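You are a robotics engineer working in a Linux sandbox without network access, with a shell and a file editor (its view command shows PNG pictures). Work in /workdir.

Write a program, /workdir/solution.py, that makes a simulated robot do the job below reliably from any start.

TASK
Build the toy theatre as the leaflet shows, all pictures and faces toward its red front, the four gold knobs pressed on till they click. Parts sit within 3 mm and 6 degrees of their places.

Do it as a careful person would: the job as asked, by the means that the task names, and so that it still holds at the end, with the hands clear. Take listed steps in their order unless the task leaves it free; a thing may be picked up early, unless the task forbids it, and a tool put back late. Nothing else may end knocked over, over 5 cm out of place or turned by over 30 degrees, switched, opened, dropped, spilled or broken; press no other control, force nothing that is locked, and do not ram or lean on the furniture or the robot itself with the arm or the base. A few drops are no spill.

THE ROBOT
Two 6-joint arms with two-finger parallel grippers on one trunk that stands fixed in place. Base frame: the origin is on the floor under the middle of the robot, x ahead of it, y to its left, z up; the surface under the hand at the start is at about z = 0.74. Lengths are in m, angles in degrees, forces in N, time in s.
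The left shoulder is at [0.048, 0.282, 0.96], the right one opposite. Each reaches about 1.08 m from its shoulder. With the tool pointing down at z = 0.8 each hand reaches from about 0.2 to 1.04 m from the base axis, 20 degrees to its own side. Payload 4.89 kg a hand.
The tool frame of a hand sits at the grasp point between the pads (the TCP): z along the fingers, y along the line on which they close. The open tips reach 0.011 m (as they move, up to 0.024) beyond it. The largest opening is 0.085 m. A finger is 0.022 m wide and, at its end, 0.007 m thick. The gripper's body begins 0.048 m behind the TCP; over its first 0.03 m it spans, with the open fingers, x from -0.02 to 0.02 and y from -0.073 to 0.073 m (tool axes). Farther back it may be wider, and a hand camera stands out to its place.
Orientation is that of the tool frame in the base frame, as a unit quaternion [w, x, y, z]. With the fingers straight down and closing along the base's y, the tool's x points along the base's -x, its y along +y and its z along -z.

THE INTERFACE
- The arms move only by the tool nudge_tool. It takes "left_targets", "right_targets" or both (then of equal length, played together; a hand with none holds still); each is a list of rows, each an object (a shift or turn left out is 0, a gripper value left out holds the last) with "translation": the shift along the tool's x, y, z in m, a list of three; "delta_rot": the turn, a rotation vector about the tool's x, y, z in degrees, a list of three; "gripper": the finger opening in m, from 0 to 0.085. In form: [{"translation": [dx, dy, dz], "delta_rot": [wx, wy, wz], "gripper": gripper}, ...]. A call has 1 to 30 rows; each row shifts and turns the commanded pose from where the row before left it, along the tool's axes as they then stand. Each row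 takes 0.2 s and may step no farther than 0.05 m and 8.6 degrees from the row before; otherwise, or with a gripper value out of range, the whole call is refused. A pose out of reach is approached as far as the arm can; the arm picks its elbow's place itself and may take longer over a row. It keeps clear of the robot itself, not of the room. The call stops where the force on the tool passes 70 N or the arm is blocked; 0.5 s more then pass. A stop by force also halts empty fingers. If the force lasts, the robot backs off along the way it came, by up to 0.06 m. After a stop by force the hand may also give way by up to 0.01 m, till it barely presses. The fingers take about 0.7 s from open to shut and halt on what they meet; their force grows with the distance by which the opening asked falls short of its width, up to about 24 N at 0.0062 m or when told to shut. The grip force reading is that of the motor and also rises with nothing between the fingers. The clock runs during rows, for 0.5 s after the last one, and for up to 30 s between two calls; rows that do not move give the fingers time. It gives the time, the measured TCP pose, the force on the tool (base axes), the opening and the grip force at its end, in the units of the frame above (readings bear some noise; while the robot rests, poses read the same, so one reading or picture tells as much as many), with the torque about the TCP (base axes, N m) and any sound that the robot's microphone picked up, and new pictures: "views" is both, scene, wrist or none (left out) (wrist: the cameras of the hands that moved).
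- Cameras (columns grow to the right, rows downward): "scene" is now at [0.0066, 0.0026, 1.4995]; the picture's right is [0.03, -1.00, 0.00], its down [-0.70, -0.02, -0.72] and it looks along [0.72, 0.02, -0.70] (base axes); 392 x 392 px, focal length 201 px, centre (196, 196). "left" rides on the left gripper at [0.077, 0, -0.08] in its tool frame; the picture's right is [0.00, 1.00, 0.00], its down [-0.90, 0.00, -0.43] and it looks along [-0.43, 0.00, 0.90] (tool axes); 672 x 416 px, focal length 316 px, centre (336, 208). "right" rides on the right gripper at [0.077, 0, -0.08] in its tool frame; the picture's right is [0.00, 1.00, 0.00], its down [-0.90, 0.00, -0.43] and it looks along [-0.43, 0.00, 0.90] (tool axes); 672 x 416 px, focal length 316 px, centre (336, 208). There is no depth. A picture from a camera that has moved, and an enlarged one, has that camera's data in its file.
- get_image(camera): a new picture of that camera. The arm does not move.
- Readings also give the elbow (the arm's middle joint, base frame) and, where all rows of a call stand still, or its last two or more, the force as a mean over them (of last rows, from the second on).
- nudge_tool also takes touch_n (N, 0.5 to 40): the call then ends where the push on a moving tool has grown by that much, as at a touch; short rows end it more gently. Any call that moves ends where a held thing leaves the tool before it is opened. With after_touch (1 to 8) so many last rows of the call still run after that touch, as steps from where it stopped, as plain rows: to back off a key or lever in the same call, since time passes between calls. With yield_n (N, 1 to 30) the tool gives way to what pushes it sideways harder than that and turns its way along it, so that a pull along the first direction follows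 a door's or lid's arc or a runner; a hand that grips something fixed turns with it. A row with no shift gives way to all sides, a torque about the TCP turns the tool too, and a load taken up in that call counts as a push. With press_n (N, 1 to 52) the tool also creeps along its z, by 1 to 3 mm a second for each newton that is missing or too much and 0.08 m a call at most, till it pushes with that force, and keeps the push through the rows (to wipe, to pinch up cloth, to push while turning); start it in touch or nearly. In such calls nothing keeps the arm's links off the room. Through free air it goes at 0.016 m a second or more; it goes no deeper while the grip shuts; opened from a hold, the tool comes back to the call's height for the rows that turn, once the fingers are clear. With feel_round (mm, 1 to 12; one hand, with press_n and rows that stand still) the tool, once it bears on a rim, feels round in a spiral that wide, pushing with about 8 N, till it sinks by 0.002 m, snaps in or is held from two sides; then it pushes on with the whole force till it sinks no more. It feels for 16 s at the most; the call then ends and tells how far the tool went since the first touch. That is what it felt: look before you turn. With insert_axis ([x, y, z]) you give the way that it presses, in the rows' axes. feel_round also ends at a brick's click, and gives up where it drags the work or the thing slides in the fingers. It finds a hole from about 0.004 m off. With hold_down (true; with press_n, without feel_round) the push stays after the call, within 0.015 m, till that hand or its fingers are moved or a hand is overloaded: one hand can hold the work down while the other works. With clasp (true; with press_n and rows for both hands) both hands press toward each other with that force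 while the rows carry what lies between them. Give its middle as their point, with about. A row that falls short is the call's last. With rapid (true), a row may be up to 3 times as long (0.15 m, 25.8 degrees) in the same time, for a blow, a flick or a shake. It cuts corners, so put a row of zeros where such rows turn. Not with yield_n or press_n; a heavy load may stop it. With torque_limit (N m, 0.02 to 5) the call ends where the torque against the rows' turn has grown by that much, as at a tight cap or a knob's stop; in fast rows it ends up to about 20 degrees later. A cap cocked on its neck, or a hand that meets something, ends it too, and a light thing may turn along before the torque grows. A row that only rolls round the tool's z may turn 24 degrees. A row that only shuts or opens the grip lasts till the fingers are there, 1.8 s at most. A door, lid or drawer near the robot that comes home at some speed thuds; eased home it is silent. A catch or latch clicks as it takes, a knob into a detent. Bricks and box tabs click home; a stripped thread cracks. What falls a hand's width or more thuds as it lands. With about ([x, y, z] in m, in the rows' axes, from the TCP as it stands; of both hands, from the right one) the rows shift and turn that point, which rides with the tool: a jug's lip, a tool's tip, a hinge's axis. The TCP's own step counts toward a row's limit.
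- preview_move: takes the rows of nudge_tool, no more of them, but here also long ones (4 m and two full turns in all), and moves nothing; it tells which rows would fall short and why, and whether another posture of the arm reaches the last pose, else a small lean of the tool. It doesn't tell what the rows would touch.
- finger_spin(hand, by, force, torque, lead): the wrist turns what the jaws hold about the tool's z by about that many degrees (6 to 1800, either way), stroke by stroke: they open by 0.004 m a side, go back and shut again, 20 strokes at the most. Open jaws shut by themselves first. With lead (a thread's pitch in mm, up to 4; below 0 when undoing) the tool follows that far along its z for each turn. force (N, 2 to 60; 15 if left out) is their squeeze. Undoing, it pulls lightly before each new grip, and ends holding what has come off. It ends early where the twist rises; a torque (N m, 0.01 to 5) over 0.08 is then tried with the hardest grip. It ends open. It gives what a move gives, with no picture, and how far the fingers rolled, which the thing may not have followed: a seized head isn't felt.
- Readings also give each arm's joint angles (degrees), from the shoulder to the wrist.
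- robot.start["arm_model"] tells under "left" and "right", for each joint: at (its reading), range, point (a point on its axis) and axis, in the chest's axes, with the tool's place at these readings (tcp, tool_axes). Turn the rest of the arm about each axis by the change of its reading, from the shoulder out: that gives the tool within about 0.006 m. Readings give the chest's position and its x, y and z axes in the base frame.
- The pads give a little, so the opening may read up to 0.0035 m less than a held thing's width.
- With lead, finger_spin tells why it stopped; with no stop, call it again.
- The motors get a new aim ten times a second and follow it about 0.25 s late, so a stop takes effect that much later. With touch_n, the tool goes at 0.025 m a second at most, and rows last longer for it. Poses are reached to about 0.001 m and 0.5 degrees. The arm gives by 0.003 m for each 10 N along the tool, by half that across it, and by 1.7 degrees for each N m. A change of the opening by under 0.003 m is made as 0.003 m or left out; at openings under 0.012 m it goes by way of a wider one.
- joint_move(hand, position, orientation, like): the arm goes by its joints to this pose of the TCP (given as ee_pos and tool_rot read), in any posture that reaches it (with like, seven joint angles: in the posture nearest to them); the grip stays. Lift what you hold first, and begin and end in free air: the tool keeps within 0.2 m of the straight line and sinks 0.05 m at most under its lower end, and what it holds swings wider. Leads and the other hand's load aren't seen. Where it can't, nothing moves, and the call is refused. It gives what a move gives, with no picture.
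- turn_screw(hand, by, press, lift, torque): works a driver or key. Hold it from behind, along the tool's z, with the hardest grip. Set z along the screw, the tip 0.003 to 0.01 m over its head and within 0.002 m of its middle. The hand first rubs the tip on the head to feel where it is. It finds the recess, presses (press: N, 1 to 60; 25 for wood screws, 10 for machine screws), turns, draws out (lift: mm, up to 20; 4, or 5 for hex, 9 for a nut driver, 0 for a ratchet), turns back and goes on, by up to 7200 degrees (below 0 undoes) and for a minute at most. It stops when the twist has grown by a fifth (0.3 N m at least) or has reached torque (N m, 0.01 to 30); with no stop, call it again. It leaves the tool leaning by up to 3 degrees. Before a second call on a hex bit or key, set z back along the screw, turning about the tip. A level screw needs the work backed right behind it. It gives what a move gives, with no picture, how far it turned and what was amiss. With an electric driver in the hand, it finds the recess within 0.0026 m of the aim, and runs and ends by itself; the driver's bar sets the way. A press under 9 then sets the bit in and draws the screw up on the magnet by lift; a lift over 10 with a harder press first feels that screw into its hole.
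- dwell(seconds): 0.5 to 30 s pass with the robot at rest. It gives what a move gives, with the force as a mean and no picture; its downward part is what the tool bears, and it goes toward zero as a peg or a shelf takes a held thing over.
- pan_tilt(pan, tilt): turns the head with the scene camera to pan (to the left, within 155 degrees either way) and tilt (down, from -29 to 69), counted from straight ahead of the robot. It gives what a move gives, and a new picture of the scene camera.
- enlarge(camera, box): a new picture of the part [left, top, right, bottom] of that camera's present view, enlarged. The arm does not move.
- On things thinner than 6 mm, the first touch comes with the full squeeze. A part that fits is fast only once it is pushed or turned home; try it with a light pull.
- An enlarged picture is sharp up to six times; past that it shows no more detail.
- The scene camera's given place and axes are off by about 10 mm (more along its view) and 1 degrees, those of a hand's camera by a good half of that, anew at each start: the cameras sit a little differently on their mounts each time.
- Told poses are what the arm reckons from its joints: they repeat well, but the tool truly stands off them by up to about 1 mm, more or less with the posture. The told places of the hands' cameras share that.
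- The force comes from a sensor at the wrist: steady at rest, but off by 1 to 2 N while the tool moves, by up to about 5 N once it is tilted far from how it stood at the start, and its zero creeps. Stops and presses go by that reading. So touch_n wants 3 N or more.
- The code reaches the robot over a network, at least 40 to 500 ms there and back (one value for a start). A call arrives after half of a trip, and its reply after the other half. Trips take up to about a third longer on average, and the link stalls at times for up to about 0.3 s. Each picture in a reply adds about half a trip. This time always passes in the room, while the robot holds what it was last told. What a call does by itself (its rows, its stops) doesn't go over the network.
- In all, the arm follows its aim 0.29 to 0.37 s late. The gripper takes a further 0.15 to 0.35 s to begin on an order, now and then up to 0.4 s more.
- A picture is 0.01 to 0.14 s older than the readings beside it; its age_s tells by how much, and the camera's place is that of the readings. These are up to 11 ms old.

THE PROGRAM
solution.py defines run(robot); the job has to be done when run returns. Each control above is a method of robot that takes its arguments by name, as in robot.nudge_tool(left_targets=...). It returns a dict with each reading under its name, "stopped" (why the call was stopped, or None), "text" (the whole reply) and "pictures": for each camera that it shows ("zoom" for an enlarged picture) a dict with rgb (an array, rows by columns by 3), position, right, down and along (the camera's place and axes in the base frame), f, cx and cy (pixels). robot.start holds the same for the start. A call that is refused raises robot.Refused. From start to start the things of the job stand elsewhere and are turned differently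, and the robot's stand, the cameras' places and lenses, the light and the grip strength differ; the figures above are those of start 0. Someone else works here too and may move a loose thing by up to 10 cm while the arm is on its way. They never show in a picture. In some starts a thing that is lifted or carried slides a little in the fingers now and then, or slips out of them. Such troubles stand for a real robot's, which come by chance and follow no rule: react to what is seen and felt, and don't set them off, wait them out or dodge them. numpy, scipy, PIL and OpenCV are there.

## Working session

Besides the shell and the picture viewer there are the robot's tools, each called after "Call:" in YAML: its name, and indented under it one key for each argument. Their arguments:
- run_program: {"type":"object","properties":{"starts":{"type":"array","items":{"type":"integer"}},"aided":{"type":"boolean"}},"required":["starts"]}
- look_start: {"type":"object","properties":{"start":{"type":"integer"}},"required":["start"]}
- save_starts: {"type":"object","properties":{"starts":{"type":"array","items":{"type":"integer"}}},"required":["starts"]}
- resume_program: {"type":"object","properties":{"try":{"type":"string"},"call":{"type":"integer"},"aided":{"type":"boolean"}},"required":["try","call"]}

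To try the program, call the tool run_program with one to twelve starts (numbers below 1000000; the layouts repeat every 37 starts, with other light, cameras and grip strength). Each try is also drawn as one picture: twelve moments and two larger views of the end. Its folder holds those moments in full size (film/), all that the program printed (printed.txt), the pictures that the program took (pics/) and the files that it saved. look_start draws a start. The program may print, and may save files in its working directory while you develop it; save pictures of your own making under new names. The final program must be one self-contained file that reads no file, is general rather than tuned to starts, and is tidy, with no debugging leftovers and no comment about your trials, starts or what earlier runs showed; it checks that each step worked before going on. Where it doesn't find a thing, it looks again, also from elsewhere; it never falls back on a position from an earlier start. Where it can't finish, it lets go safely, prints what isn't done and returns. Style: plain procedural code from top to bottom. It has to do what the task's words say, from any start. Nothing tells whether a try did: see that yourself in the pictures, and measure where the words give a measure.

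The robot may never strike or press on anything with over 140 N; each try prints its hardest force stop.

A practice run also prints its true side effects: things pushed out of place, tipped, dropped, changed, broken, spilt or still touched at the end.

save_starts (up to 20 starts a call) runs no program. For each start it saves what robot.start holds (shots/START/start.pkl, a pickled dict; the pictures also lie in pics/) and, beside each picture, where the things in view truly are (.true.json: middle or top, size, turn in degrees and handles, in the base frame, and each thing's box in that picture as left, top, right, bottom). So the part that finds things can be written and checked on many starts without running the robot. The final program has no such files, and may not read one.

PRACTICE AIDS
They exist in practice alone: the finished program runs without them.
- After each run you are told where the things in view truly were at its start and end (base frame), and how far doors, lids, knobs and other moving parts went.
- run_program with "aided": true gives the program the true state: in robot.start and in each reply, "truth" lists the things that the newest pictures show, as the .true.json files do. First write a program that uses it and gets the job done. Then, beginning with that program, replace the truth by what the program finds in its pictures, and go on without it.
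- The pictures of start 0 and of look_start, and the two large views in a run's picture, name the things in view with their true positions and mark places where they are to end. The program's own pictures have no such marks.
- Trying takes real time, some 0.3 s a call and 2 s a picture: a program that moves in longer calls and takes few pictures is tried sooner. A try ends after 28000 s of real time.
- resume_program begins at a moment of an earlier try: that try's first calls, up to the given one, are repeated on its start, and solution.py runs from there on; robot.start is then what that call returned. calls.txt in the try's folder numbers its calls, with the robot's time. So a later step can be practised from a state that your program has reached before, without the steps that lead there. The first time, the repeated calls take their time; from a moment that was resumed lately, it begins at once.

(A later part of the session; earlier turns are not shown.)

```bash
cd /workdir; cat src/i_rescue.py src/y_main.py src/z_debug.py
```

```text
# ---------------------------------------------------------------- taking up a part that fell

FACES, EDGES, HEIGHT = np.eye(4), turn(z=90), turn(x=90)
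STAND_OFF = 0.12


def pinches(width, across, xs, zs):
    return [(width, mm(x, 0, z) @ across) for x in xs for z in zs]


PINCHES = {
    **{name: pinches(24, FACES, [0], (9, 14)) + pinches(20.5, FACES, [0], [41]) for name in PEGS},
    "knob": pinches(18, FACES, [0], (8, 12)),
    "post": pinches(14, FACES, [0], (20, 45, 75, 105, 128)),
    "toadstool": pinches(4, FACES, [0], (8, 26, 42)) + pinches(18, EDGES, [0], (3, 8, 20)) + pinches(38, EDGES, [0], [38]),
    "hill": pinches(4, FACES, (-78, -40, 0, 40, 78), [28]) + pinches(4, FACES, (-45, 0, 45), (12, 40))
    + pinches(50.5, HEIGHT, (-48, 48), [25]) + pinches(53.5, HEIGHT, (-25, 0, 25), [27]),
    "fir": pinches(4, FACES, [0], (12, 38, 65, 88)) + pinches(26, EDGES, [0], (7, 12)) + pinches(56, EDGES, [0], [27])
    + pinches(43, EDGES, [0], [56]),
    "apple tree": pinches(4, FACES, [0], (12, 35, 92)) + pinches(4, FACES, (-15, 15), [73])
    + pinches(26, EDGES, [0], (12, 26)) + pinches(56, EDGES, [0], [73]),
    "curtain": pinches(4, FACES, (-7, 7), (15, 50, 85, 117)) + pinches(40, EDGES, [0], (30, 55, 85, 115)),
    "backdrop": pinches(4, FACES, (-82, 82), (28, 70, 110)) + pinches(4, FACES, (-40, 0, 40), (13, 110)),
    "back bar": pinches(22, FACES, (-95, -50, 0, 50, 95), [5]) + pinches(10, HEIGHT, (-95, -50, 50, 95), [5]),
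    "gable": pinches(22, FACES, (-103, 103), [5]) + pinches(10, HEIGHT, (-103, 103), [5])
    + pinches(4, FACES, (-40, 0, 40), [34]),
}


def pinch_tools(width, pinch):
    """Tool poses at a pinch, the closing line along it or so many degrees more level, the tips clear of the tops below."""
    slope = math.degrees(math.asin(np.clip(pinch[2, 1], -1, 1)))
    frame = shift(*pinch[:3, 3]) @ turn(z=math.degrees(math.atan2(-pinch[0, 1], pinch[1, 1])))
    for off, spin, lean in itertools.product({round(min(a, abs(slope))) for a in (0, 15, 30)}, BY_FACES, LEANS):
        tool = frame @ turn(x=slope - off * np.sign(slope)) @ turn(z=spin) @ turn(y=lean) @ DOWN
        tool = tool @ shift(z=0.007 + width / 2000 * math.sin(math.radians(off)) - fingertip(width / 1000))
        for lift in set(np.maximum(LEVELS + 0.001 - lowest(tool, width / 1000), 0)) if tool[2, 2] < -0.45 else ():
            yield above(tool, lift), off * np.sign(slope), frame


def loose_takes(name):
    """The ways in which a hand can take a fallen part, the best first."""
    form, pose, takes = shape_of(name), pose_of(name), []
    around = {hand: obstacles(hand, [name], True) for hand in hands}
    for width, pinch in PINCHES[kind_of(name)]:
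        pinch, wide = pose @ pinch, max(width + 12, 26) / 1000
        for tool, off, frame in pinch_tools(width, pinch):
            contacts = carry(inverse(tool) @ pinch, np.outer((-1, 1), (0, width / 2000, 0)))
            bite = min(fingertip(width / 1000) - contacts[:, 2].max(), 0.009 - np.abs(contacts[:, 0]).max())
            aligned = frame @ turn(x=-off * (width < 12)) @ inverse(frame) @ pose
            if (bite < 0.0003 or gap(gripper(width / 1000), tool, cloud_of(name, aligned)) < -0.002
                    or min(gap(gripper(wide), above(tool, up), cloud_of(name)) for up in (0, 0.015, 0.03)) < 0.002):
                continue
            cost = (abs(off) / 70 + 0.3 * (tilt(tool @ DOWN) / 45) ** 2 + 0.25 * max(0, 1 - bite / 0.005)
                    + 1.5 * length(pinch[:3, 3] - middle_of(name)))
            for hand in hands:
                worth = ease(hand, tool, wide, rise_over(name, tool), around[hand])
                if worth > -0.5 and min(ease(hand, tool, width / 1000, up, around[hand]) for up in (0.02, 0.045)) > -0.5:
                    takes.append({"worth": worth - cost - 0.0003 * abs(posture(hand, tool)[1]) - tried(hand, tool),
                                  "hand": hand, "name": name, "reach": inverse(pose) @ tool, "hold": inverse(tool) @ aligned,
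                                  "width": width, "wide": wide, "firm": bite > 0.004 and abs(off) < 8,
                                  "shallow": np.abs(lowest(tool, width / 1000) - LEVELS).min() < 0.0012 and bite < 0.004})
    return sorted(takes, key=lambda take: -take["worth"])


def best_move(takes, goals):
    """The take that serves one of the goal poses best; without one, it names no hand."""
    best = {"worth": -1.5}
    around = {hand: obstacles(hand, [take["name"] for take in takes], True) for hand in hands}
    for take, goal in itertools.product(takes, goals):
        hand, tool = take["hand"], goal @ inverse(take["hold"])
        cost = 0.3 * (tilt(tool @ DOWN) / 45) ** 2
        if tool[2, 2] < -0.53 and take["worth"] - cost > best["worth"]:
            end = ease(hand, tool, openings(take["width"])[1], 0.05, around[hand])
            worth = take["worth"] - cost - 0.6 * (1 - end) - 0.0003 * abs(posture(hand, tool)[1])
            if end > -0.5 and worth > best["worth"]:
                best = {**take, "worth": worth, "goal": goal}
    return best


def seat_holds(hand, label):
    """The holds with which that hand can seat a part, with their worth."""
    kind, around, holds = SEATS[label]["kind"], obstacles(hand, free_parts(label), True), []
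    for grasp in grasps(kind, lambda width: seat_pose(label), 36):
        ends = [ease(hand, tool, openings(grasp["width"])[1], 0.05, around) for tool in grasp["tools"]]
        for tool, end in zip(grasp["tools"], [max(ends)] * len(ends) if kind in ROUND + EITHER_WAY else ends):
            if end > -0.5:
                holds.append({"worth": end - grasp["cost"], "hold": inverse(tool) @ grasp["pose"], "hand": hand,
                              "width": grasp["width"], "wide": openings(grasp["width"])[0] - 0.008, "firm": True})
    return holds


def finger_cloud(take):
    """Points on the giving hand, open to let go, in the part's axes."""
    opening = openings(take["width"])[1]
    return carry(inverse(take["hold"]), shape(gripper(opening)["solids"], 0.006)["cloud"])


def room_beside(giving, hold):
    return min(gap(gripper(hold["wide"]), inverse(hold["hold"]) @ shift(z=-back), giving) for back in (0, 0.025, 0.05))


def meetings(take, hold):
    """Poses for the part, high over the table, at which both hands reach it at ease, the best first."""
    poses = twisted(np.hstack([chance.uniform((420, -150, 1000), (720, 150, 1080), (6000, 3)),
                               Rotation.random(6000, random_state=chance).as_rotvec(degrees=True)]))
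    tools = [poses @ inverse(plan["hold"]) for plan in (take, hold)]
    around = {"points": obstacles(take["hand"], [take["name"]])["points"], "arm": np.array([(0, 0, 0, 0.0)])}
    found = []
    for k in np.flatnonzero(np.maximum(tools[0][:, 2, 2], tools[1][:, 2, 2]) < -0.25):
        stands = [(plan["hand"], tool[k] @ shift(z=-back)) for back in (0, STAND_OFF)
                  for plan, tool in zip((take, hold), tools)]
        spares, rolls, balls = zip(*[posture(*stand) for stand in stands])
        if min(spares) > 0.02 and max(np.abs(rolls)) < 200:
            room = (length(balls[0][:9, None, :3] - balls[1][:9, :3]) - balls[0][:9, 3:] - balls[1][:9, 3]).min()
            leans = sum((tilt(tool @ DOWN) / 90) ** 2 for _, tool in stands[:2])
            found.append((min(room / 0.25, 1) + min(min(spares) / 0.1, 1) - leans - max(np.abs(rolls)) / 400, k, stands))
    return [poses[k] for _, k, stands in sorted(found, key=lambda f: -f[0])[:6]
            if all(clearance(*stand, 0.04, around) > 0.025 for stand in stands)]


def handovers(take, holds):
    """Holds for the other hand that keep clear of the giving one, each with a pose to meet at."""
    giving = finger_cloud(take)
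    rooms = [(room_beside(giving, hold), hold) for hold in holds]
    for room, hold in sorted(rooms, key=lambda r: -min(r[0] / 0.025, 1) - r[1]["worth"])[:4]:
        if room > 0.005:
            yield from ((hold, pose) for pose in meetings(take, hold)[:2])


def measure_in_hand(giver):
    """Finds out by both cameras how the part sits in the giving hand."""
    name, views = hands[giver]["load"], [photo(hand) for hand in hands]
    pivot = inverse(hands[giver]["hold"]) @ shift(z=fingertip(hands[giver]["opening"]) - 0.004)
    fits = [seek(name, views, pose_of(name), np.array([1, 0.5, 1, 2, 2, 1]) * size, pivot) for size in (1, 3, 6)]
    things[name]["pose"], score = max(fits, key=lambda fit: standing_out(name, views, fit[0]))
    adjust(views, [name], [unknown((2, 2, 2, 3, 3, 3), [name], pivot=pivot),
                           unknown((0.8, 0.8, 0.8, 0.15, 0.15, 0.15), views=[v for v in views if v["hand"] == giver])], (4, 3))
    if seen(name, views) < 0.45:
        raise RuntimeError(f"the {name} is not seen in the hand")
    hands[giver]["hold"] = inverse(hands[giver]["tool"]) @ pose_of(name)


def hand_over(giver, label):
    """Passes the part to the other hand, which takes it as its seat needs."""
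    taker, name = other(giver), hands[giver]["load"]
    holds = seat_holds(taker, label)

    def taking(back=0.0):
        return pose_of(name) @ inverse(hold["hold"]) @ shift(z=-back)

    for hold, meeting in handovers({**hands[giver]["plan"], "hold": hands[giver]["hold"]}, holds):
        park(taker)
        fingers(taker, hold["wide"])
        if (go(giver, meeting @ inverse(hands[giver]["hold"]), 60) and go(taker, taking(STAND_OFF), 60)
                and joints_allow(taker, [taking()])):
            break
    else:
        raise RuntimeError(f"the hands find no way to pass the {name}")
    for back in (0.045, 0.0):
        measure_in_hand(giver)
        if room_beside(finger_cloud({**hands[giver]["plan"], "hold": hands[giver]["hold"]}), hold) < 0.003:
            raise RuntimeError(f"the {name} has slid too far to be passed")
        settle(taker, taking(back + 0.04 * (back == 0)))
    if glide(taker, taking(), step=0.004, touch_n=5):
        glide(taker, hands[taker]["tool"] @ shift(z=-0.05), step=0.01)
        raise RuntimeError(f"the {taker} hand met something on its way to the {name}")
    fingers(taker, 0)
    if not gripping(taker, hold["width"]):
        fingers(taker, hold["wide"])
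        glide(taker, taking(STAND_OFF), step=0.01)
        raise RuntimeError(f"the fingers missed the {name}")
    hands[giver]["load"] = None
    hands[taker].update(load=name, plan={**hands[giver]["plan"], **hold}, hold=inverse(hands[taker]["tool"]) @ pose_of(name))
    centre_load(taker)
    fingers(giver, openings(hands[giver]["plan"]["width"])[1])
    glide(giver, hands[giver]["tool"] @ shift(z=-STAND_OFF), step=0.01)
    park(giver)


def plan_standing(name, takes):
    spots = free_spots(name, theatre_site(), count=5) if kind_of(name) in STANDS else []
    return best_move(takes, [pose for spot in spots for pose in turned(name, spot)])


def plan_lying(name, takes):
    """A plan to lay the part flat on a free piece of the table, else to put it there as it lies now."""
    kind = kind_of(name)
    flat_ways = [turn(y=side * 90) if kind in ROUND else turn(x=side * (78 if kind == "gable" else 90)) for side in (1, -1)]
    for rests in (flat_ways, [shift(*-pose_of(name)[:3, 3]) @ pose_of(name)]):
        plan = best_move(takes, [spot for rest in rests for spot in free_spots(name, theatre_site(), rest, 6)])
        if "hand" in plan:
            break
    return plan


def move(plan):
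    """Carries out a plan to put a part elsewhere, if there is one; tells whether there was."""
    if "hand" in plan:
        pick_up(plan)
        put_down(plan["hand"], plan["goal"])
    return "hand" in plan


def stand_up(name):
    return kind_of(name) in STANDS and move(plan_standing(name, loose_takes(name)))


def put_back(hand):
    """Sets down a part that cannot be seated as it is held: in its rack if it has one, else on the table."""
    name = hands[hand]["load"]
    takes = [{**hands[hand]["plan"], "hold": hands[hand]["hold"], "worth": 1}]
    plan = best_move(takes, [pose for _, label, slot in sockets(name) for pose in alike(kind_of(name), slot)
                             if not label and takes[0]["firm"]])
    for planner in (plan_standing, plan_lying):
        plan = plan if "hand" in plan else planner(name, takes)
    if "hand" not in plan:
        raise RuntimeError(f"no place to put the {name} down")
    put_down(hand, plan["goal"])


def take_up(name, label):
    """Takes a fallen part to seat it or to pass it on; if neither will do, it is put in a better place."""
    takes = loose_takes(name)
    direct = best_move([take for take in takes if take["firm"]], alike(kind_of(name), seat_pose(label)))
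    if direct["worth"] > 0.2 and name not in PEGS:
        return pick_up(direct)
    if move(plan_standing(name, takes)):
        return None
    holds = {hand: seat_holds(other(hand), label) if kind_of(name) != "knob" else [] for hand in hands}
    for take in [take for take in takes if holds[take["hand"]]][:40]:
        if next(handovers(take, holds[take["hand"]]), None):
            return pick_up({**take, "firm": False})
    if "hand" in direct:
        return pick_up(direct)
    if not move(plan_lying(name, takes)):
        raise RuntimeError(f"no hand can get at the {name} where it lies")
# ---------------------------------------------------------------- the job

def fetch(label):
    """Takes up the part for a seat; one that stands badly is first set in a better place."""
    fallen = [name for name in free_parts(label) if things[name].get("fallen")]
    if fallen:
        return take_up(fallen[0], label)
    if label == "gable":
        find_stars()
    plan = plan_seat(label)
    name, pose = plan["name"], pose_of(plan["name"])
    if on_the_table(name) and (plan["worth"] < 0.25 or plan["width"] != GRIPS[kind_of(name)][0]["width"]):
        spots = []
        for things[name]["pose"] in free_spots(name, theatre_site()):
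            if plan_carry(name, alike(kind_of(name), seat_pose(label)))["worth"] > plan["worth"] + 0.25:
                spots.append(pose_of(name))
        things[name]["pose"] = pose
        if set_aside(name, spots):
            plan = plan_seat(label)
    return pick_up(plan) if "hand" in plan else take_up(name, label)


def work_on(label):
    """Brings a part into its seat and finishes it there."""
    for _ in range(8):
        hand, name = holder(), sitter(label)
        if name and things[name]["done"]:
            return
        if name:
            link["part"] = name
            (turn_to_front if name in PEGS else press_knob)(name)
            things[name]["done"] = True
        elif not hand:
            fetch(label)
        elif hands[hand]["plan"].get("mishaps", 0) > 1:
            put_back(hand)
        elif not hands[hand]["plan"]["firm"]:
            hand_over(hand, label)
        else:
            name = hands[hand]["load"]
            insert(hand, label)
            let_go(hand)
            check_seated(hand, name, label)
    raise RuntimeError(f"the {label} gets no nearer to its seat")


def clear_hands():
    """After a mishap: finds out what the hands still hold, and draws them up and away."""
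    for hand, state in hands.items():
        send(hand, [{}] * 3)
        if state["load"] and gripping(hand, state["plan"]["width"]):
            state["plan"]["mishaps"] = state["plan"].get("mishaps", 0) + 1
        else:
            state["load"] = None
        if lowest(state["tool"], state["opening"], load_of(hand)) < TABLE + 0.22:
            if not state["load"]:
                fingers(hand, min(state["opening"] + 0.008, 0.085))
            rise(hand, 0.06)
    if link["part"] in PARTS and link["part"] in things and not holder():
        lose(link["part"])


def still_there(name, views):
    pose = pose_of(name)
    level = inverse(pose) @ shift(*middle_of(name))
    pose, score = seek(name, best_views(name, views, pose, 5), pose, (3, 3, 0, 0, 0, 1.5), level)
    if score > 0.6:
        relocate(name, pose)
    return score > 0.6


def look_again():
    """Looks over the table; what is not where it was is searched for."""
    views = overview()
    for name in BASES:
        if name not in things or not still_there(name, views):
            find_standing(name, views)
    for name in [name for name in things if on_the_table(name) and not (holder() and name == link["part"])]:
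        if not still_there(name, views):
            lose(name)
    for name in [name for name in PARTS if name not in things]:
        look_for(name, views)


def persist(step, *arguments):
    """Runs a step; after a mishap it looks over the table again and has another go. Tells whether it worked."""
    for attempt in range(7):
        try:
            if attempt:
                clear_hands()
            if attempt or any(name not in things for name in PARTS):
                look_again()
            link["part"] = hands[holder()]["load"] if holder() else None
            step(*arguments)
            return True
        except Exception as mishap:
            print("Mishap:", mishap)
    return False


def withdraw():
    if holder():
        put_back(holder())
    for hand in hands:
        park(hand)


def run(robot):
    wake(robot)
    survey()
    persist(make_room)
    left_to_do = list(SEATS)
    while left_to_do and persist(work_on, left_to_do[0]):
        left_to_do.pop(0)
    withdraw()
    print("Not done: " + ", ".join(left_to_do) if left_to_do else "The theatre is built.")
import pickle, time, traceback, base64, zlib
_log=open("log.txt","w"); _n={"calls":0,"t":0,"pic":0,"depth":0}
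def L(*a): _log.write(f"[{_n['calls']} {_n['t']:.0f} {time.process_time():.0f}] "+" ".join(str(x) for x in a)+"\n"); _log.flush()
def _f(x,d=1): return np.round(np.array(x,float),d).tolist()
class _Robot:
    def __init__(s,r): s.r=r; s.start=r.start; s.Refused=r.Refused
    def __getattr__(s,k):
        def call(**kw):
            rep=getattr(s.r,k)(**kw); _n["calls"]+=1; _n["t"]=rep.get("time_s",_n["t"])
            if "truth" in rep and rep.get("pictures"): _n["truth"]=_n.get("truth",[])[-5:]+[rep["truth"]]
            if k=="preview_move":
                _n["pv"]=_n.get("pv",0)+1
                if _n["pv"]==1 or "would fall short" in rep["text"]: L("   preview",rep["text"].replace("\n"," | ")[:330])
                return rep
            if "feel_round" in kw: L("   feel",[l.split(":")[-1] for l in rep["text"].splitlines() if "first touch" in l],(rep.get("stopped") or "").split(":")[1:2]); return rep
            heard=[l for l in rep["text"].splitlines() if "heard" in l]
            if rep.get("stopped") or heard:
                h="left" if "left_targets" in kw else "right"
                L("   stop:",(rep.get("stopped") or "").replace("stopped in ","").replace(" hand)",")")[:44],heard,_f(rep.get(h+"_ee_pos",0),4),_f(rep.get(h+"_contact_force",0)))
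            return rep
        return call
def _draw(view,names):
    im=view["image"].copy()
    for n in names:
        sh=template(view,n,pose_of(n),150)
        for q in project(view,carry(pose_of(n),sh["points"])):
            cv2.circle(im,(int(round(q[0]*16)),int(round(q[1]*16))),8,(0,255,255) if n==names[0] else (255,0,255),-1,cv2.LINE_8,4)
    return im
def _save(tag,views,names):
    global chance
    keep=chance; chance=np.random.default_rng(0)
    cv2.imwrite(f"o{_n['calls']:04d}_{tag.replace(' ','')}.jpg",np.hstack([_draw(v,names) for v in views])[:,:,::-1]); chance=keep
def _slim(v): return {**{k:v[k] for k in ("hand","told","camera","f","centre","image")},"grippers":[([k for k,g in gripper_shapes.items() if g is f][0]/1000,t) for f,t in v["grippers"]]}
def _state(): return {"things":{k:dict(v) for k,v in things.items()},"hands":{h:{k:v for k,v in s.items() if k!="view"} for h,s in hands.items()},"link":{k:v for k,v in link.items() if k not in("robot","views")}}
def _wrap(name,before=None,after=None):
    f=globals()[name]
    def g(*a,**k):
        c=before(*a,**k) if before else None
        try: r=f(*a,**k)
        except RuntimeError as e:
            if not getattr(e,"told",0): L("!!",name,e); e.told=1
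            raise
        if after: after(r,c,*a,**k)
        return r
    globals()[name]=g
def _m_before(name,label,views,spread,pivot=np.eye(4)):
    pickle.dump({**_state(),"views":[_slim(v) for v in views],"args":(name,label,spread,pivot)},open(f"m{_n['calls']:04d}.pkl","wb"))
    return pose_of(name),pose_of("stage")
def _m_after(r,c,name,label,views,spread,pivot=None):
    off=inverse(seat_pose(label))@pose_of(name); d=inverse(c[0])@pose_of(name); s=inverse(c[1])@pose_of("stage")
    L(f"  meas {r:.2f} off",_f(off[:3,3]*1000),_f(rotation_of(off@turn(z=-heading(off)*(kind_of(name) in ROUND)))),"chg",_f(d[:3,3]*1000),_f(rotation_of(d)),"stage",_f([*s[:2,3]*1000,heading(s)]))
    _save(name,views,[name,"stage",*supports(label)])
_wrap("measure",_m_before,_m_after)
_last={}
_wrap("photo",None,lambda r,c,*a,**k:_last.update(view=r))
def _l_after(r,c,hand,name,*a):
    d=inverse(c)@pose_of(name); L(f"  look {seen(name,[_last['view']]):.2f}",_f(d[:3,3]*1000),_f(rotation_of(d))); _save("look"+name,[_last["view"]],[name])
_wrap("look_at",lambda h,n,*a:pose_of(n),_l_after)
_wrap("take_hold",lambda p:"hand" in p and L(" plan",p["name"],p["hand"],f"lean {tilt(p['hold']@DOWN):.0f} worth {p['worth']:.2f}"),lambda r,c,p:L("  grip",_f(hands[p["hand"]]["opening"]*1000),_f(hands[p["hand"]]["force"])))
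def _p_before(label):
    L("==",label); pickle.dump(_state(),open(f"s{_n['calls']:04d}.pkl","wb"))
_wrap("work_on",_p_before)
_wrap("make_room",lambda:_p_before("room"))
_wrap("look_again",lambda:L("-- look again"),lambda r,c:L("   missing",[n for n in [*SEARCHES,*IN_RACK["left rack"],*IN_RACK["right rack"]] if n not in things]))
_wrap("drag",lambda b,h,w:L(" drag",b,h,_f(w*1000)))
_wrap("put_down",lambda h,g:L(" put down",_f(g[:2,3],3),_f(heading(g))))
def _f_after(r,c,name,view):
    L("  facing",None if r is None else _f(wrap(r-heading(pose_of("stage"))))); _save("face"+name,[view],[name])
    pickle.dump({**_state(),"views":[_slim(view)],"args":(name,)},open(f"f{_n['calls']:04d}.pkl","wb"))
_wrap("facing",None,_f_after)
_wrap("overview",None,lambda r,c,*a:pickle.dump({**_state(),"views":[_slim(v) for v in r],"truth":_n.get("truth")},open(f"v{_n['calls']:04d}.pkl","wb")))
def _g_after(r,c,hand,*stops,**k):
    miss=length(hands[hand]["tool"][:3,3]-stops[-1][:3,3])
    if miss>0.005: L("   short",hand,_f(miss*1000),"goal",_f(coordinates(hand,stops[-1]),3),"at",_f(coordinates(hand,hands[hand]["tool"]),3))
    if hands[hand]["load"] and "step" not in k: L("   carry low point",_f([1000*(lowest(s,0,load_of(hand))-TABLE) for s in stops],0))
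_wrap("glide",None,_g_after)
for _k in ("go","travel","insert","check_seated","pick_up","press_knob","turn_to_front","set_aside","put_in","clear_hands","survey","send"): _wrap(_k)
_run=run
def run(robot):
    if RESUME:
        S=pickle.loads(zlib.decompress(base64.b64decode(RESUME))); _n["calls"]=S["calls"]
        def _wake(r):
            things.update(S["things"]); link.update(S["link"],robot=r)
            for h in hands: hands[h].update(S["hands"][h],view={"f":316.3,"centre":np.array([335.5,207.5]),"image":np.zeros((416,672,3),np.uint8),"hand":h})
        globals().update(wake=_wake,survey=lambda:None)
        globals()["SEATS_ALL"]=dict(SEATS)
    try: _run(_Robot(robot))
    except Exception: L(traceback.format_exc()); import builtins; builtins.print("TRACEBACK")
    L("end"); pickle.dump(_state(),open("end.pkl","wb"))
def print(*a): L("print",*a)
```

```bash
cd /workdir/dev; cat x_drop.py; echo ------; cat sim.py; echo ------; cat lg.py; echo -----; cat lib.py; echo ----; cat sh.py; echo ---; cat rs.py; ls ../runs/022 ../runs/022/* | head -40; df -h /workdir | tail -1
```

```text
_insert=insert; _D={}
def _record(name,where):
    clear_hands(); V=overview(); ov=len(V)
    for hand,state in hands.items():
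        n=0
        for bearing,slant in ((0,12),(70,35),(-70,35),(150,30),(0,40),(-150,30)):
            pose=drawn_in(hand,view_from(np.array([*where[:2],TABLE+.02]),.36,bearing*state["side"],slant))
            if n<3 and route(hand,pose,17):
                travel(hand,pose); V.append(photo(hand)); n+=1
        park(hand)
    pickle.dump({**_state(),"views":[_slim(v) for v in V],"name":name,"where":where},open(f"d{_n['calls']:04d}.pkl","wb"))
def insert(hand,label):
    if not _D:
        rng=_D["rng"]=np.random.default_rng(int(abs(hands["left"]["true"][0,3])*1e7)); K=list(SEATS)
        _D["drop"]=set(rng.choice(K[:10],3,replace=False))|set([rng.choice(K[10:14],2,replace=False),K[14:16],rng.choice(K[16:],2,replace=False),rng.choice(K[16:],2,replace=False)][rng.integers(4)])
        L("drops",sorted(map(str,_D["drop"])))
    if label not in _D["drop"]: return _insert(hand,label)
    name=hands[hand]["load"]; away=inverse(hands[hand]["hold"]); around=obstacles(hand,idle=parking(other(hand)))
    park(other(hand))
    tool=max((p@away for p in alike(kind_of(name),seat_pose(label))),key=lambda t:ease(hand,t,.02,.05,around)-0.0003*abs(posture(hand,t)[1]))
    stops=route(hand,shift(z=SEATS[label]["depth"]+.028)@tool); ends=[coordinates(hand,p) for p in (hands[hand]["tool"],*stops)]
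    path=[p for a,b in zip(ends,ends[1:]) for p in between(a,b,.04,8)]; k=int(_D["rng"].uniform(.05,1)*len(path))+1
    rows=rows_along([hands[hand]["tool"],*path[:k]]); send(hand,rows); where=middle_of(name); hands[hand]["load"]=None
    fingers(hand,hands[hand]["opening"]+.012); del things[name]; L(" dropped",name,_f(where,3),k,len(path))
    _record(name,where); raise StopIteration
def turn_to_front(name): pass
def _run(robot):
    wake(robot); survey(); persist(make_room)
    for label in SEATS:
        if not all(map(sitter,SEATS[label]["on"])) or "knob" in label and not (sitter("gable") and sitter("back bar")): continue
        for attempt in range(2):
            try:
                if attempt: clear_hands(); look_again()
                work_on(label); break
            except StopIteration: break
            except RuntimeError as e: print(e)
        if any(s["load"] for s in hands.values()): break
    for hand in hands: park(hand)
------
"""sim.py first last : kinematic dry run of planning and routing on made-up layouts (negative: the recorded ones)"""
exec(open('/workdir/dev/lib.py').read())
import copy,traceback
LAY=pickle.load(open('/workdir/dev/layouts.pkl','rb'))
class Robot:
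    class Refused(Exception): pass
N={'calls':0}; LOG=[]
def send(hand,rows,**o):
    st=hands[hand]; N['calls']+=bool(rows)
    if o.get('touch_n')==5: link['heard']='snap'; st['tool']=shift(z=-.008)@st['tool']; return 'touch'
    for r in rows:
        if 'gripper' in r: st['opening']=r['gripper'] or (st['opening'] if st['load'] else st.pop('pending',0))
        else: st['tool']=st['tool']@shift(*r.get('translation',(0,0,0)))@turn(*r.get('delta_rot',(0,0,0)))
    if posture(hand,st['tool'])[0]<-0.004: LOG.append(f'unreachable {hand}')
    if st['load']: relocate(st['load'],st['tool']@st['hold'])
def joints_allow(h,s): return True
def look_at(*a): pass
def photo(hand,*a): return {}
def measure(*a,**k): return .9
def doubt(*a): return 1+chance.random()
def framing(*a): return {'grippers':[]}
def seek(name,views,pose,*a,**k): return pose,.9
def adjust(*a,**k): pass
def find_stars(): pass
def look_again(): overview()
def facing(name,view):
    things[name]['looks']=things[name].get('looks',0)+1
    return heading(pose_of('stage'))+(0 if things[name]['looks']>1 else chance.uniform(-180,180))
def touch_down(hand,depth,force=4):
    slide(hand,(0,0,-depth+.007*(force==4))); return force==4
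_th=take_hold
def take_hold(plan):
    if 'hand' in plan:
        hands[plan['hand']]['pending']=plan['width']/1000
        if plan['worth']<0: LOG.append(f"({plan['name']} {plan['worth']:.2f})")
    _th(plan)
def print_(*a): LOG.append('!'+N['label']+': '+str(a[-1]))
def make(seed):
    rng=np.random.default_rng(abs(seed)); U=rng.uniform
    S=copy.deepcopy(LAY[-seed-1 if seed<0 else 0]); things.clear(); things.update(S['things']); link.update(S['link'],robot=Robot)
    for h in hands: hands[h].update(S['hands'][h],tool=parking(h),load=None,opening=0.)
    if seed<0: return
    while True:
        T=shift(rng.choice([U(.27,.32),U(.48,.65),U(.58,.65)]),rng.choice([-.58,-.58,-.63,-.68]),TABLE)@turn(z=-90); things.clear()
        link.update(table=T,walls=[inverse(T)[a]*-1+[0,0,0,f] for a,f in ((0,.02),(1,.72))]); things['other work']={'pose':T}
        def put(n,x,y,a,gap_=.018,tries=60):
            for _ in range(tries):
                p=T@shift(-U(*x)/100,U(*y)/100)@turn(z=U(*a)+180*(n=='gable')*rng.integers(2)); c=cloud_of(n,p)
                if on_table(c[:,:2],.012).all() and nearest(np.concatenate([cloud_of(m) for m in things]),c).min()>gap_ and min(length(p[:2,3]-shoulder(h)[:2]) for h in hands)<1.045:
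                    things[n]={'pose':p}
                    for part,(u,v) in IN_RACK.get(n,{}).items(): things[part]={'pose':p@mm(u,v,6),'on':n}
                    return True
        if (put('leaflet',(55,69),(43,47),(-3,10)) and put('stage',(53,64),(22,28),(0,360)) and put('left rack',(85,93),(24,27),(-17,10)) and put('right rack',(26,36),(23,32),(-22,26))
            and put('gable',(55,64) if U()<.8 else (35,70),(5,11),(-13,13)) and put('back bar',(18,38),(4,15),(-20,15))
            and all(put(n,(13,65),(4,50),(0,1)) for n in PEGS) and all(put(f'knob {k}',(74,106),(3,20),(0,1)) for k in (1,2,3,4))): return
def job(seed):
    make(seed); LOG.clear(); N['calls']=0; t=time.time(); N['label']='room'; ok='ok'
    try:
        persist(make_room)
        for N['label'] in SEATS: persist(work_on,N['label'])
        for h in hands: park(h)
    except RuntimeError: ok='FAIL'
    except Exception: ok='CRASH '+traceback.format_exc()[-250:].replace(chr(10),'')
    out=[]; [out.append(l) for l in LOG if l not in out]
    sys.stdout.write(f"{seed} {ok} x{link['table'][0,3]:.2f} {N['calls']}c {time.time()-t:.0f}s {' '.join(out)}\n"); sys.stdout.flush()
if __name__=='__main__':
    print=print_
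    for seed in (range(int(sys.argv[1]),int(sys.argv[2])) if len(sys.argv)==3 else map(int,sys.argv[2:] or sys.argv[1:])): job(seed)
------
"""lg.py RUN [label-regex | -s] : segments with trouble (or a one-line summary per seat with -s)"""
import sys,glob,re
def segs(f):
    out=[]
    for l in open(f).read().splitlines():
        if '] == ' in l or not out: out.append([])
        out[-1].append(l)
    return out
def short(l):
    l=re.sub(r'^\[(\d+) \d+ \d+\] +',r'\1 ',l); l=re.sub(r'-?0\.0\b','0',l); l=l.replace(', ',' ').replace(': the force on the tool','F').replace(': the force on the too','F').replace('[] ','')
    return re.sub(r'\[([^\]]*)\]',r'\1|',l)
if __name__=='__main__':
  for d in sorted(glob.glob(f'/workdir/runs/{sys.argv[1]}*')):
    S=segs(d+'/log.txt'); print('#',d.split('/')[-1],S[-1][-1][:60])
    if len(sys.argv)<3 or sys.argv[2]=='-s':
        row=[]
        for s in S:
            t='\n'.join(s); n=s[0].split('== ')[-1]; stops=len(re.findall('stop: row',t)); bad=re.findall(r'\[(\d+) [^\n]*!! \S+ ([^\n]*)',t)
            ms=re.findall(r'meas (\S+)',t); thud='thud' in t
            if bad or thud or stops>('knob' in n) or len(ms)>6 or 'Traceback' in t or 'drag' in t or 'put down' in t:
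                row.append(f"  {s[0].split()[0][1:]} {n}: {len(ms)} meas, {stops} stops"+(' THUD' if thud else '')+(' drag' if ' drag' in t else '')+(' relay' if 'put down' in t else '')+''.join(f' !!{c} {b[:50]}' for c,b in bad)+(' TRACEBACK' if 'Traceback' in t else ''))
        print('\n'.join(row))
    else:
        for s in S:
            if re.search(sys.argv[2],s[0]): print('\n'.join(map(short,s)))
-----
import pickle,sys,time,glob,os
os.environ.setdefault('OMP_NUM_THREADS','1')
for _f in sorted(glob.glob('/workdir/src/[a-y]_*.py')): exec(compile(open(_f).read(),_f,'exec'))
np.set_printoptions(precision=3,suppress=True,linewidth=170)
STARTS=[0,1,2,3,6,7,9,12,13,14,16,18]
def load(s):
    d=pickle.load(open(f'/workdir/runs/013_start{s}/data.pkl','rb'))
    things.clear()
    for h in hands.values(): h['true']=np.eye(4); h['white']=np.ones(3,np.float32)
    for v in d['views']: v['grippers']=[(gripper(o),t) for o,t in v['grippers']]
    return d['views'],d['truth']
PAL=np.array([[160,160,160],[230,170,80],[255,0,0],[255,120,200],[130,0,200],[0,80,255],[0,180,0],[0,0,0]],np.uint8)
def draw(view,names,sc=1,crop=None):
    im=cv2.resize(view['image'],None,fx=sc,fy=sc,interpolation=cv2.INTER_CUBIC); allp=[]
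    for n in names:
        sh=template(view,n,pose_of(n),600)
        p=(project(view,carry(pose_of(n),sh['points']))+.5)*sc-.5; allp.append(p)
        for q,w in zip(p,sh['weight']):
            cv2.circle(im,(int(round(q[0]*16)),int(round(q[1]*16))),10 if sc>1 else 4,(0,255,255) if w>.5 else (255,255,0),-1,cv2.LINE_8,4)
    if crop:
        c=np.concatenate(allp); c=(c.min(0)+c.max(0))/2 if len(c) else np.array([0,0])
        im=cv2.getRectSubPix(im,crop,(float(round(c[0]))+.5*(1-crop[0]%2),float(round(c[1]))+.5*(1-crop[1]%2)))
    return im
def sheet(ims,cols,f='/workdir/pics/m.png',sc=1):
    ims=list(ims); h=max(i.shape[0] for i in ims); w=max(i.shape[1] for i in ims)
    ims=[cv2.copyMakeBorder(i,0,h-i.shape[0],0,w-i.shape[1],0) for i in ims]
    while len(ims)%cols: ims.append(ims[0]*0)
    m=np.vstack([np.hstack(ims[i:i+cols]) for i in range(0,len(ims),cols)])
    if sc!=1: m=cv2.resize(m,None,fx=sc,fy=sc,interpolation=cv2.INTER_AREA)
    cv2.imwrite(f,m[:,:,::-1])
def loadcal(s):
    V,T=load(s); P,H=pickle.load(open('/workdir/dev/cal13.pkl','rb'))[s]
    for h in hands: hands[h]['true'],hands[h]['white']=H[h]
    for v in V: v['camera']=v['told']@hands[v['hand']]['true']
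    things['stage']={'pose':P}
    return V,T
def offsets(m):
    "per matched point: local point, local 3D shift (mm, in the local xy plane or z) that explains the miss"
    v=m['view']; P=pose_of(m['name']); X=carry(P,m['points']); miss=((m['pixels']-project(v,X))*m['across']).sum(1)
    g=np.stack([((project(v,X+1e-6*P[:3,k])-project(v,X))*m['across']).sum(1) for k in range(3)],1)*1e3
    return m['points']*1000,miss,g,m['weight']
NAMES={'toadstool flat':'toadstool','hill flat':'hill','fir tree flat':'fir','apple tree flat':'apple tree','castle backdrop':'backdrop','curtain flat':'curtain','theatre post':'post','star gable':'gable','back bar':'back bar','post knob':'knob','theatre stage':'stage'}
def kind_true(t):
    if t['name']=='peg doll': return {55:'queen',64:'wizard',52:'green doll'}[round(max(t['size'])*1000)]
    return NAMES.get(t['name'])
def from_truth(T):
    n={}
    for t in T:
        k=kind_true(t)
        if k is None or k=='stage': continue
        name=k
        if k in('curtain','post','knob'): n[k]=n.get(k,0)+1; name=f'{k} {n[k]}'
        things[name]={'pose':shift(*t['centre'])@turn(z=t['yaw'])@shift(*-SHAPES[k]['middle'])}
    things['left rack']={'pose':pose_of('hill')@mm(0,40,-6)}
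    c=np.mean([pose_of(f'post {i}')[:3,3] for i in (1,2,3,4)],0)
    things['right rack']={'pose':shift(c[0],c[1],TABLE)@turn(z=heading(pose_of('post 1')))@mm(0,40,0)}
def ortho(V,z,x0=.2,x1=1.35,y0=-.75,y1=.75,res=.002):
    P=np.stack(np.meshgrid(np.arange(x1,x0,-res),np.arange(y1,y0,-res),[z],indexing='ij'),-1)[:,:,0]
    acc=0;W=1e-6
    for v in V:
        p=project(v,P); w=in_frame(v,p)*(lookup(develop(v)['labels'],p)!=DARK)*((v['camera'][2,3]-z)/length(P-v['camera'][:3,3]))**12
        acc=acc+cv2.remap(v['image'],p.astype(np.float32),None,1)*w[...,None]; W=W+w
    return (acc/W[...,None]).astype(np.uint8)
def loadm(f):
    d=pickle.load(open(f,'rb')); things.clear(); things.update(d['things']); link.update(d['link'])
    for h in hands: hands[h].update(d['hands'][h])
    for v in d.get('views',[]): v['grippers']=[(gripper(o),t) for o,t in v['grippers']]
    return d.get('views'),d.get('args')
def F(x,d=1): return ' '.join(f'{v:5.{d}f}' for v in np.ravel(x))
def state(f):
    S=pickle.load(open(f if f[0]=='/' else '/workdir/runs/'+f,'rb')); things.clear(); things.update(S['things']); link.update(S['link'])
    for h in hands: hands[h].update(S['hands'][h]); hands[h].setdefault('view',{"f":316.3,"centre":np.array([335.5,207.5]),"image":np.zeros((416,672,3),np.uint8),"hand":h})
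    for v in S.get('views',[]): v['grippers']=[(gripper(o),t) for o,t in v['grippers']]
    return S
----
"""sh.py cols scale file..."""
import sys,glob,cv2,numpy as np
ims=[cv2.imread(sorted(glob.glob('/workdir/runs/'+f+'*.jpg'))[0]) for f in sys.argv[3:]]; cols=int(sys.argv[1])
h=max(i.shape[0] for i in ims); w=max(i.shape[1] for i in ims)
ims=[cv2.copyMakeBorder(i,0,h-i.shape[0],0,w-i.shape[1],0) for i in ims]
while len(ims)%cols: ims.append(ims[0]*0)
m=np.vstack([np.hstack(ims[i:i+cols]) for i in range(0,len(ims),cols)]); s=float(sys.argv[2])
cv2.imwrite('/workdir/pics/m.png',cv2.resize(m,None,fx=s,fy=s,interpolation=cv2.INTER_AREA))
---
"""rs.py k... : enter + plan the rescue on drop dumps"""
exec(open('/workdir/dev/lib.py').read())
FS=sorted(glob.glob('/workdir/runs/020*/d0*.pkl'))
def pick_up(p): print('   PICK',p['hand'],f"w {p['width']} tilt {tilt(pose_of(p['name'])@p['reach']@DOWN):.0f} worth {p['worth']:.2f} firm {p['firm']} shallow {p['shallow']}",'at',F(carry(p['reach'],np.array([0,0,.017]))*1000,0), 'goal lean %.0f'%tilt(p['goal']@inverse(p['hold'])@DOWN) if 'goal' in p else '')
def put_down(h,g): print('   PUT',F(g[:3,3],3),f'tilt {tilt(g):.0f}')
_h=handovers
def handovers(t,H):
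    for hold,pose in _h(t,H):
        print('   PASS',f"w {hold['width']} lean {tilt(hold['hold']@DOWN):.0f} room {1000*room_beside(finger_cloud(t),hold):.0f}",*[F(coordinates(p['hand'],pose@inverse(p['hold'])),2) for p in (t,hold)],sep=' | '); yield hold,pose
for k in map(int,sys.argv[1:]):
    S=state(FS[k]); V=S['views']; name=S['name']; link['tried']=[]; t=time.time()
    f=f'gt_{k:02d}.pkl'
    if k in(20,21) or not os.path.exists(f): pickle.dump(search(name,V)[0],open(f,'wb'))
    enter(name,V[6:],pickle.load(open(f,'rb'))); t1=time.time()
    print(k,name,{a:b for a,b in things[name].items() if a!='pose'},'mid',F(middle_of(name),3),'up',F(pose_of(name)[2,:3],2),f'low {1000*(cloud_of(name)[:,2].min()-TABLE):.1f}',flush=True)
    label=next(l for l in SEATS if SEATS[l]['kind']==kind_of(name) and not sitter(l))
    if things[name].get('fallen'):
        try: take_up(name,label)
        except RuntimeError as e: print('   !!',e)
    print(f'   {time.time()-t1:.0f}s',flush=True)
/dev/vda        252G   11G   71G  13% /ls: cannot access '../runs/022': No such file or directory
ls: cannot access '../runs/022/*': No such file or directory
```

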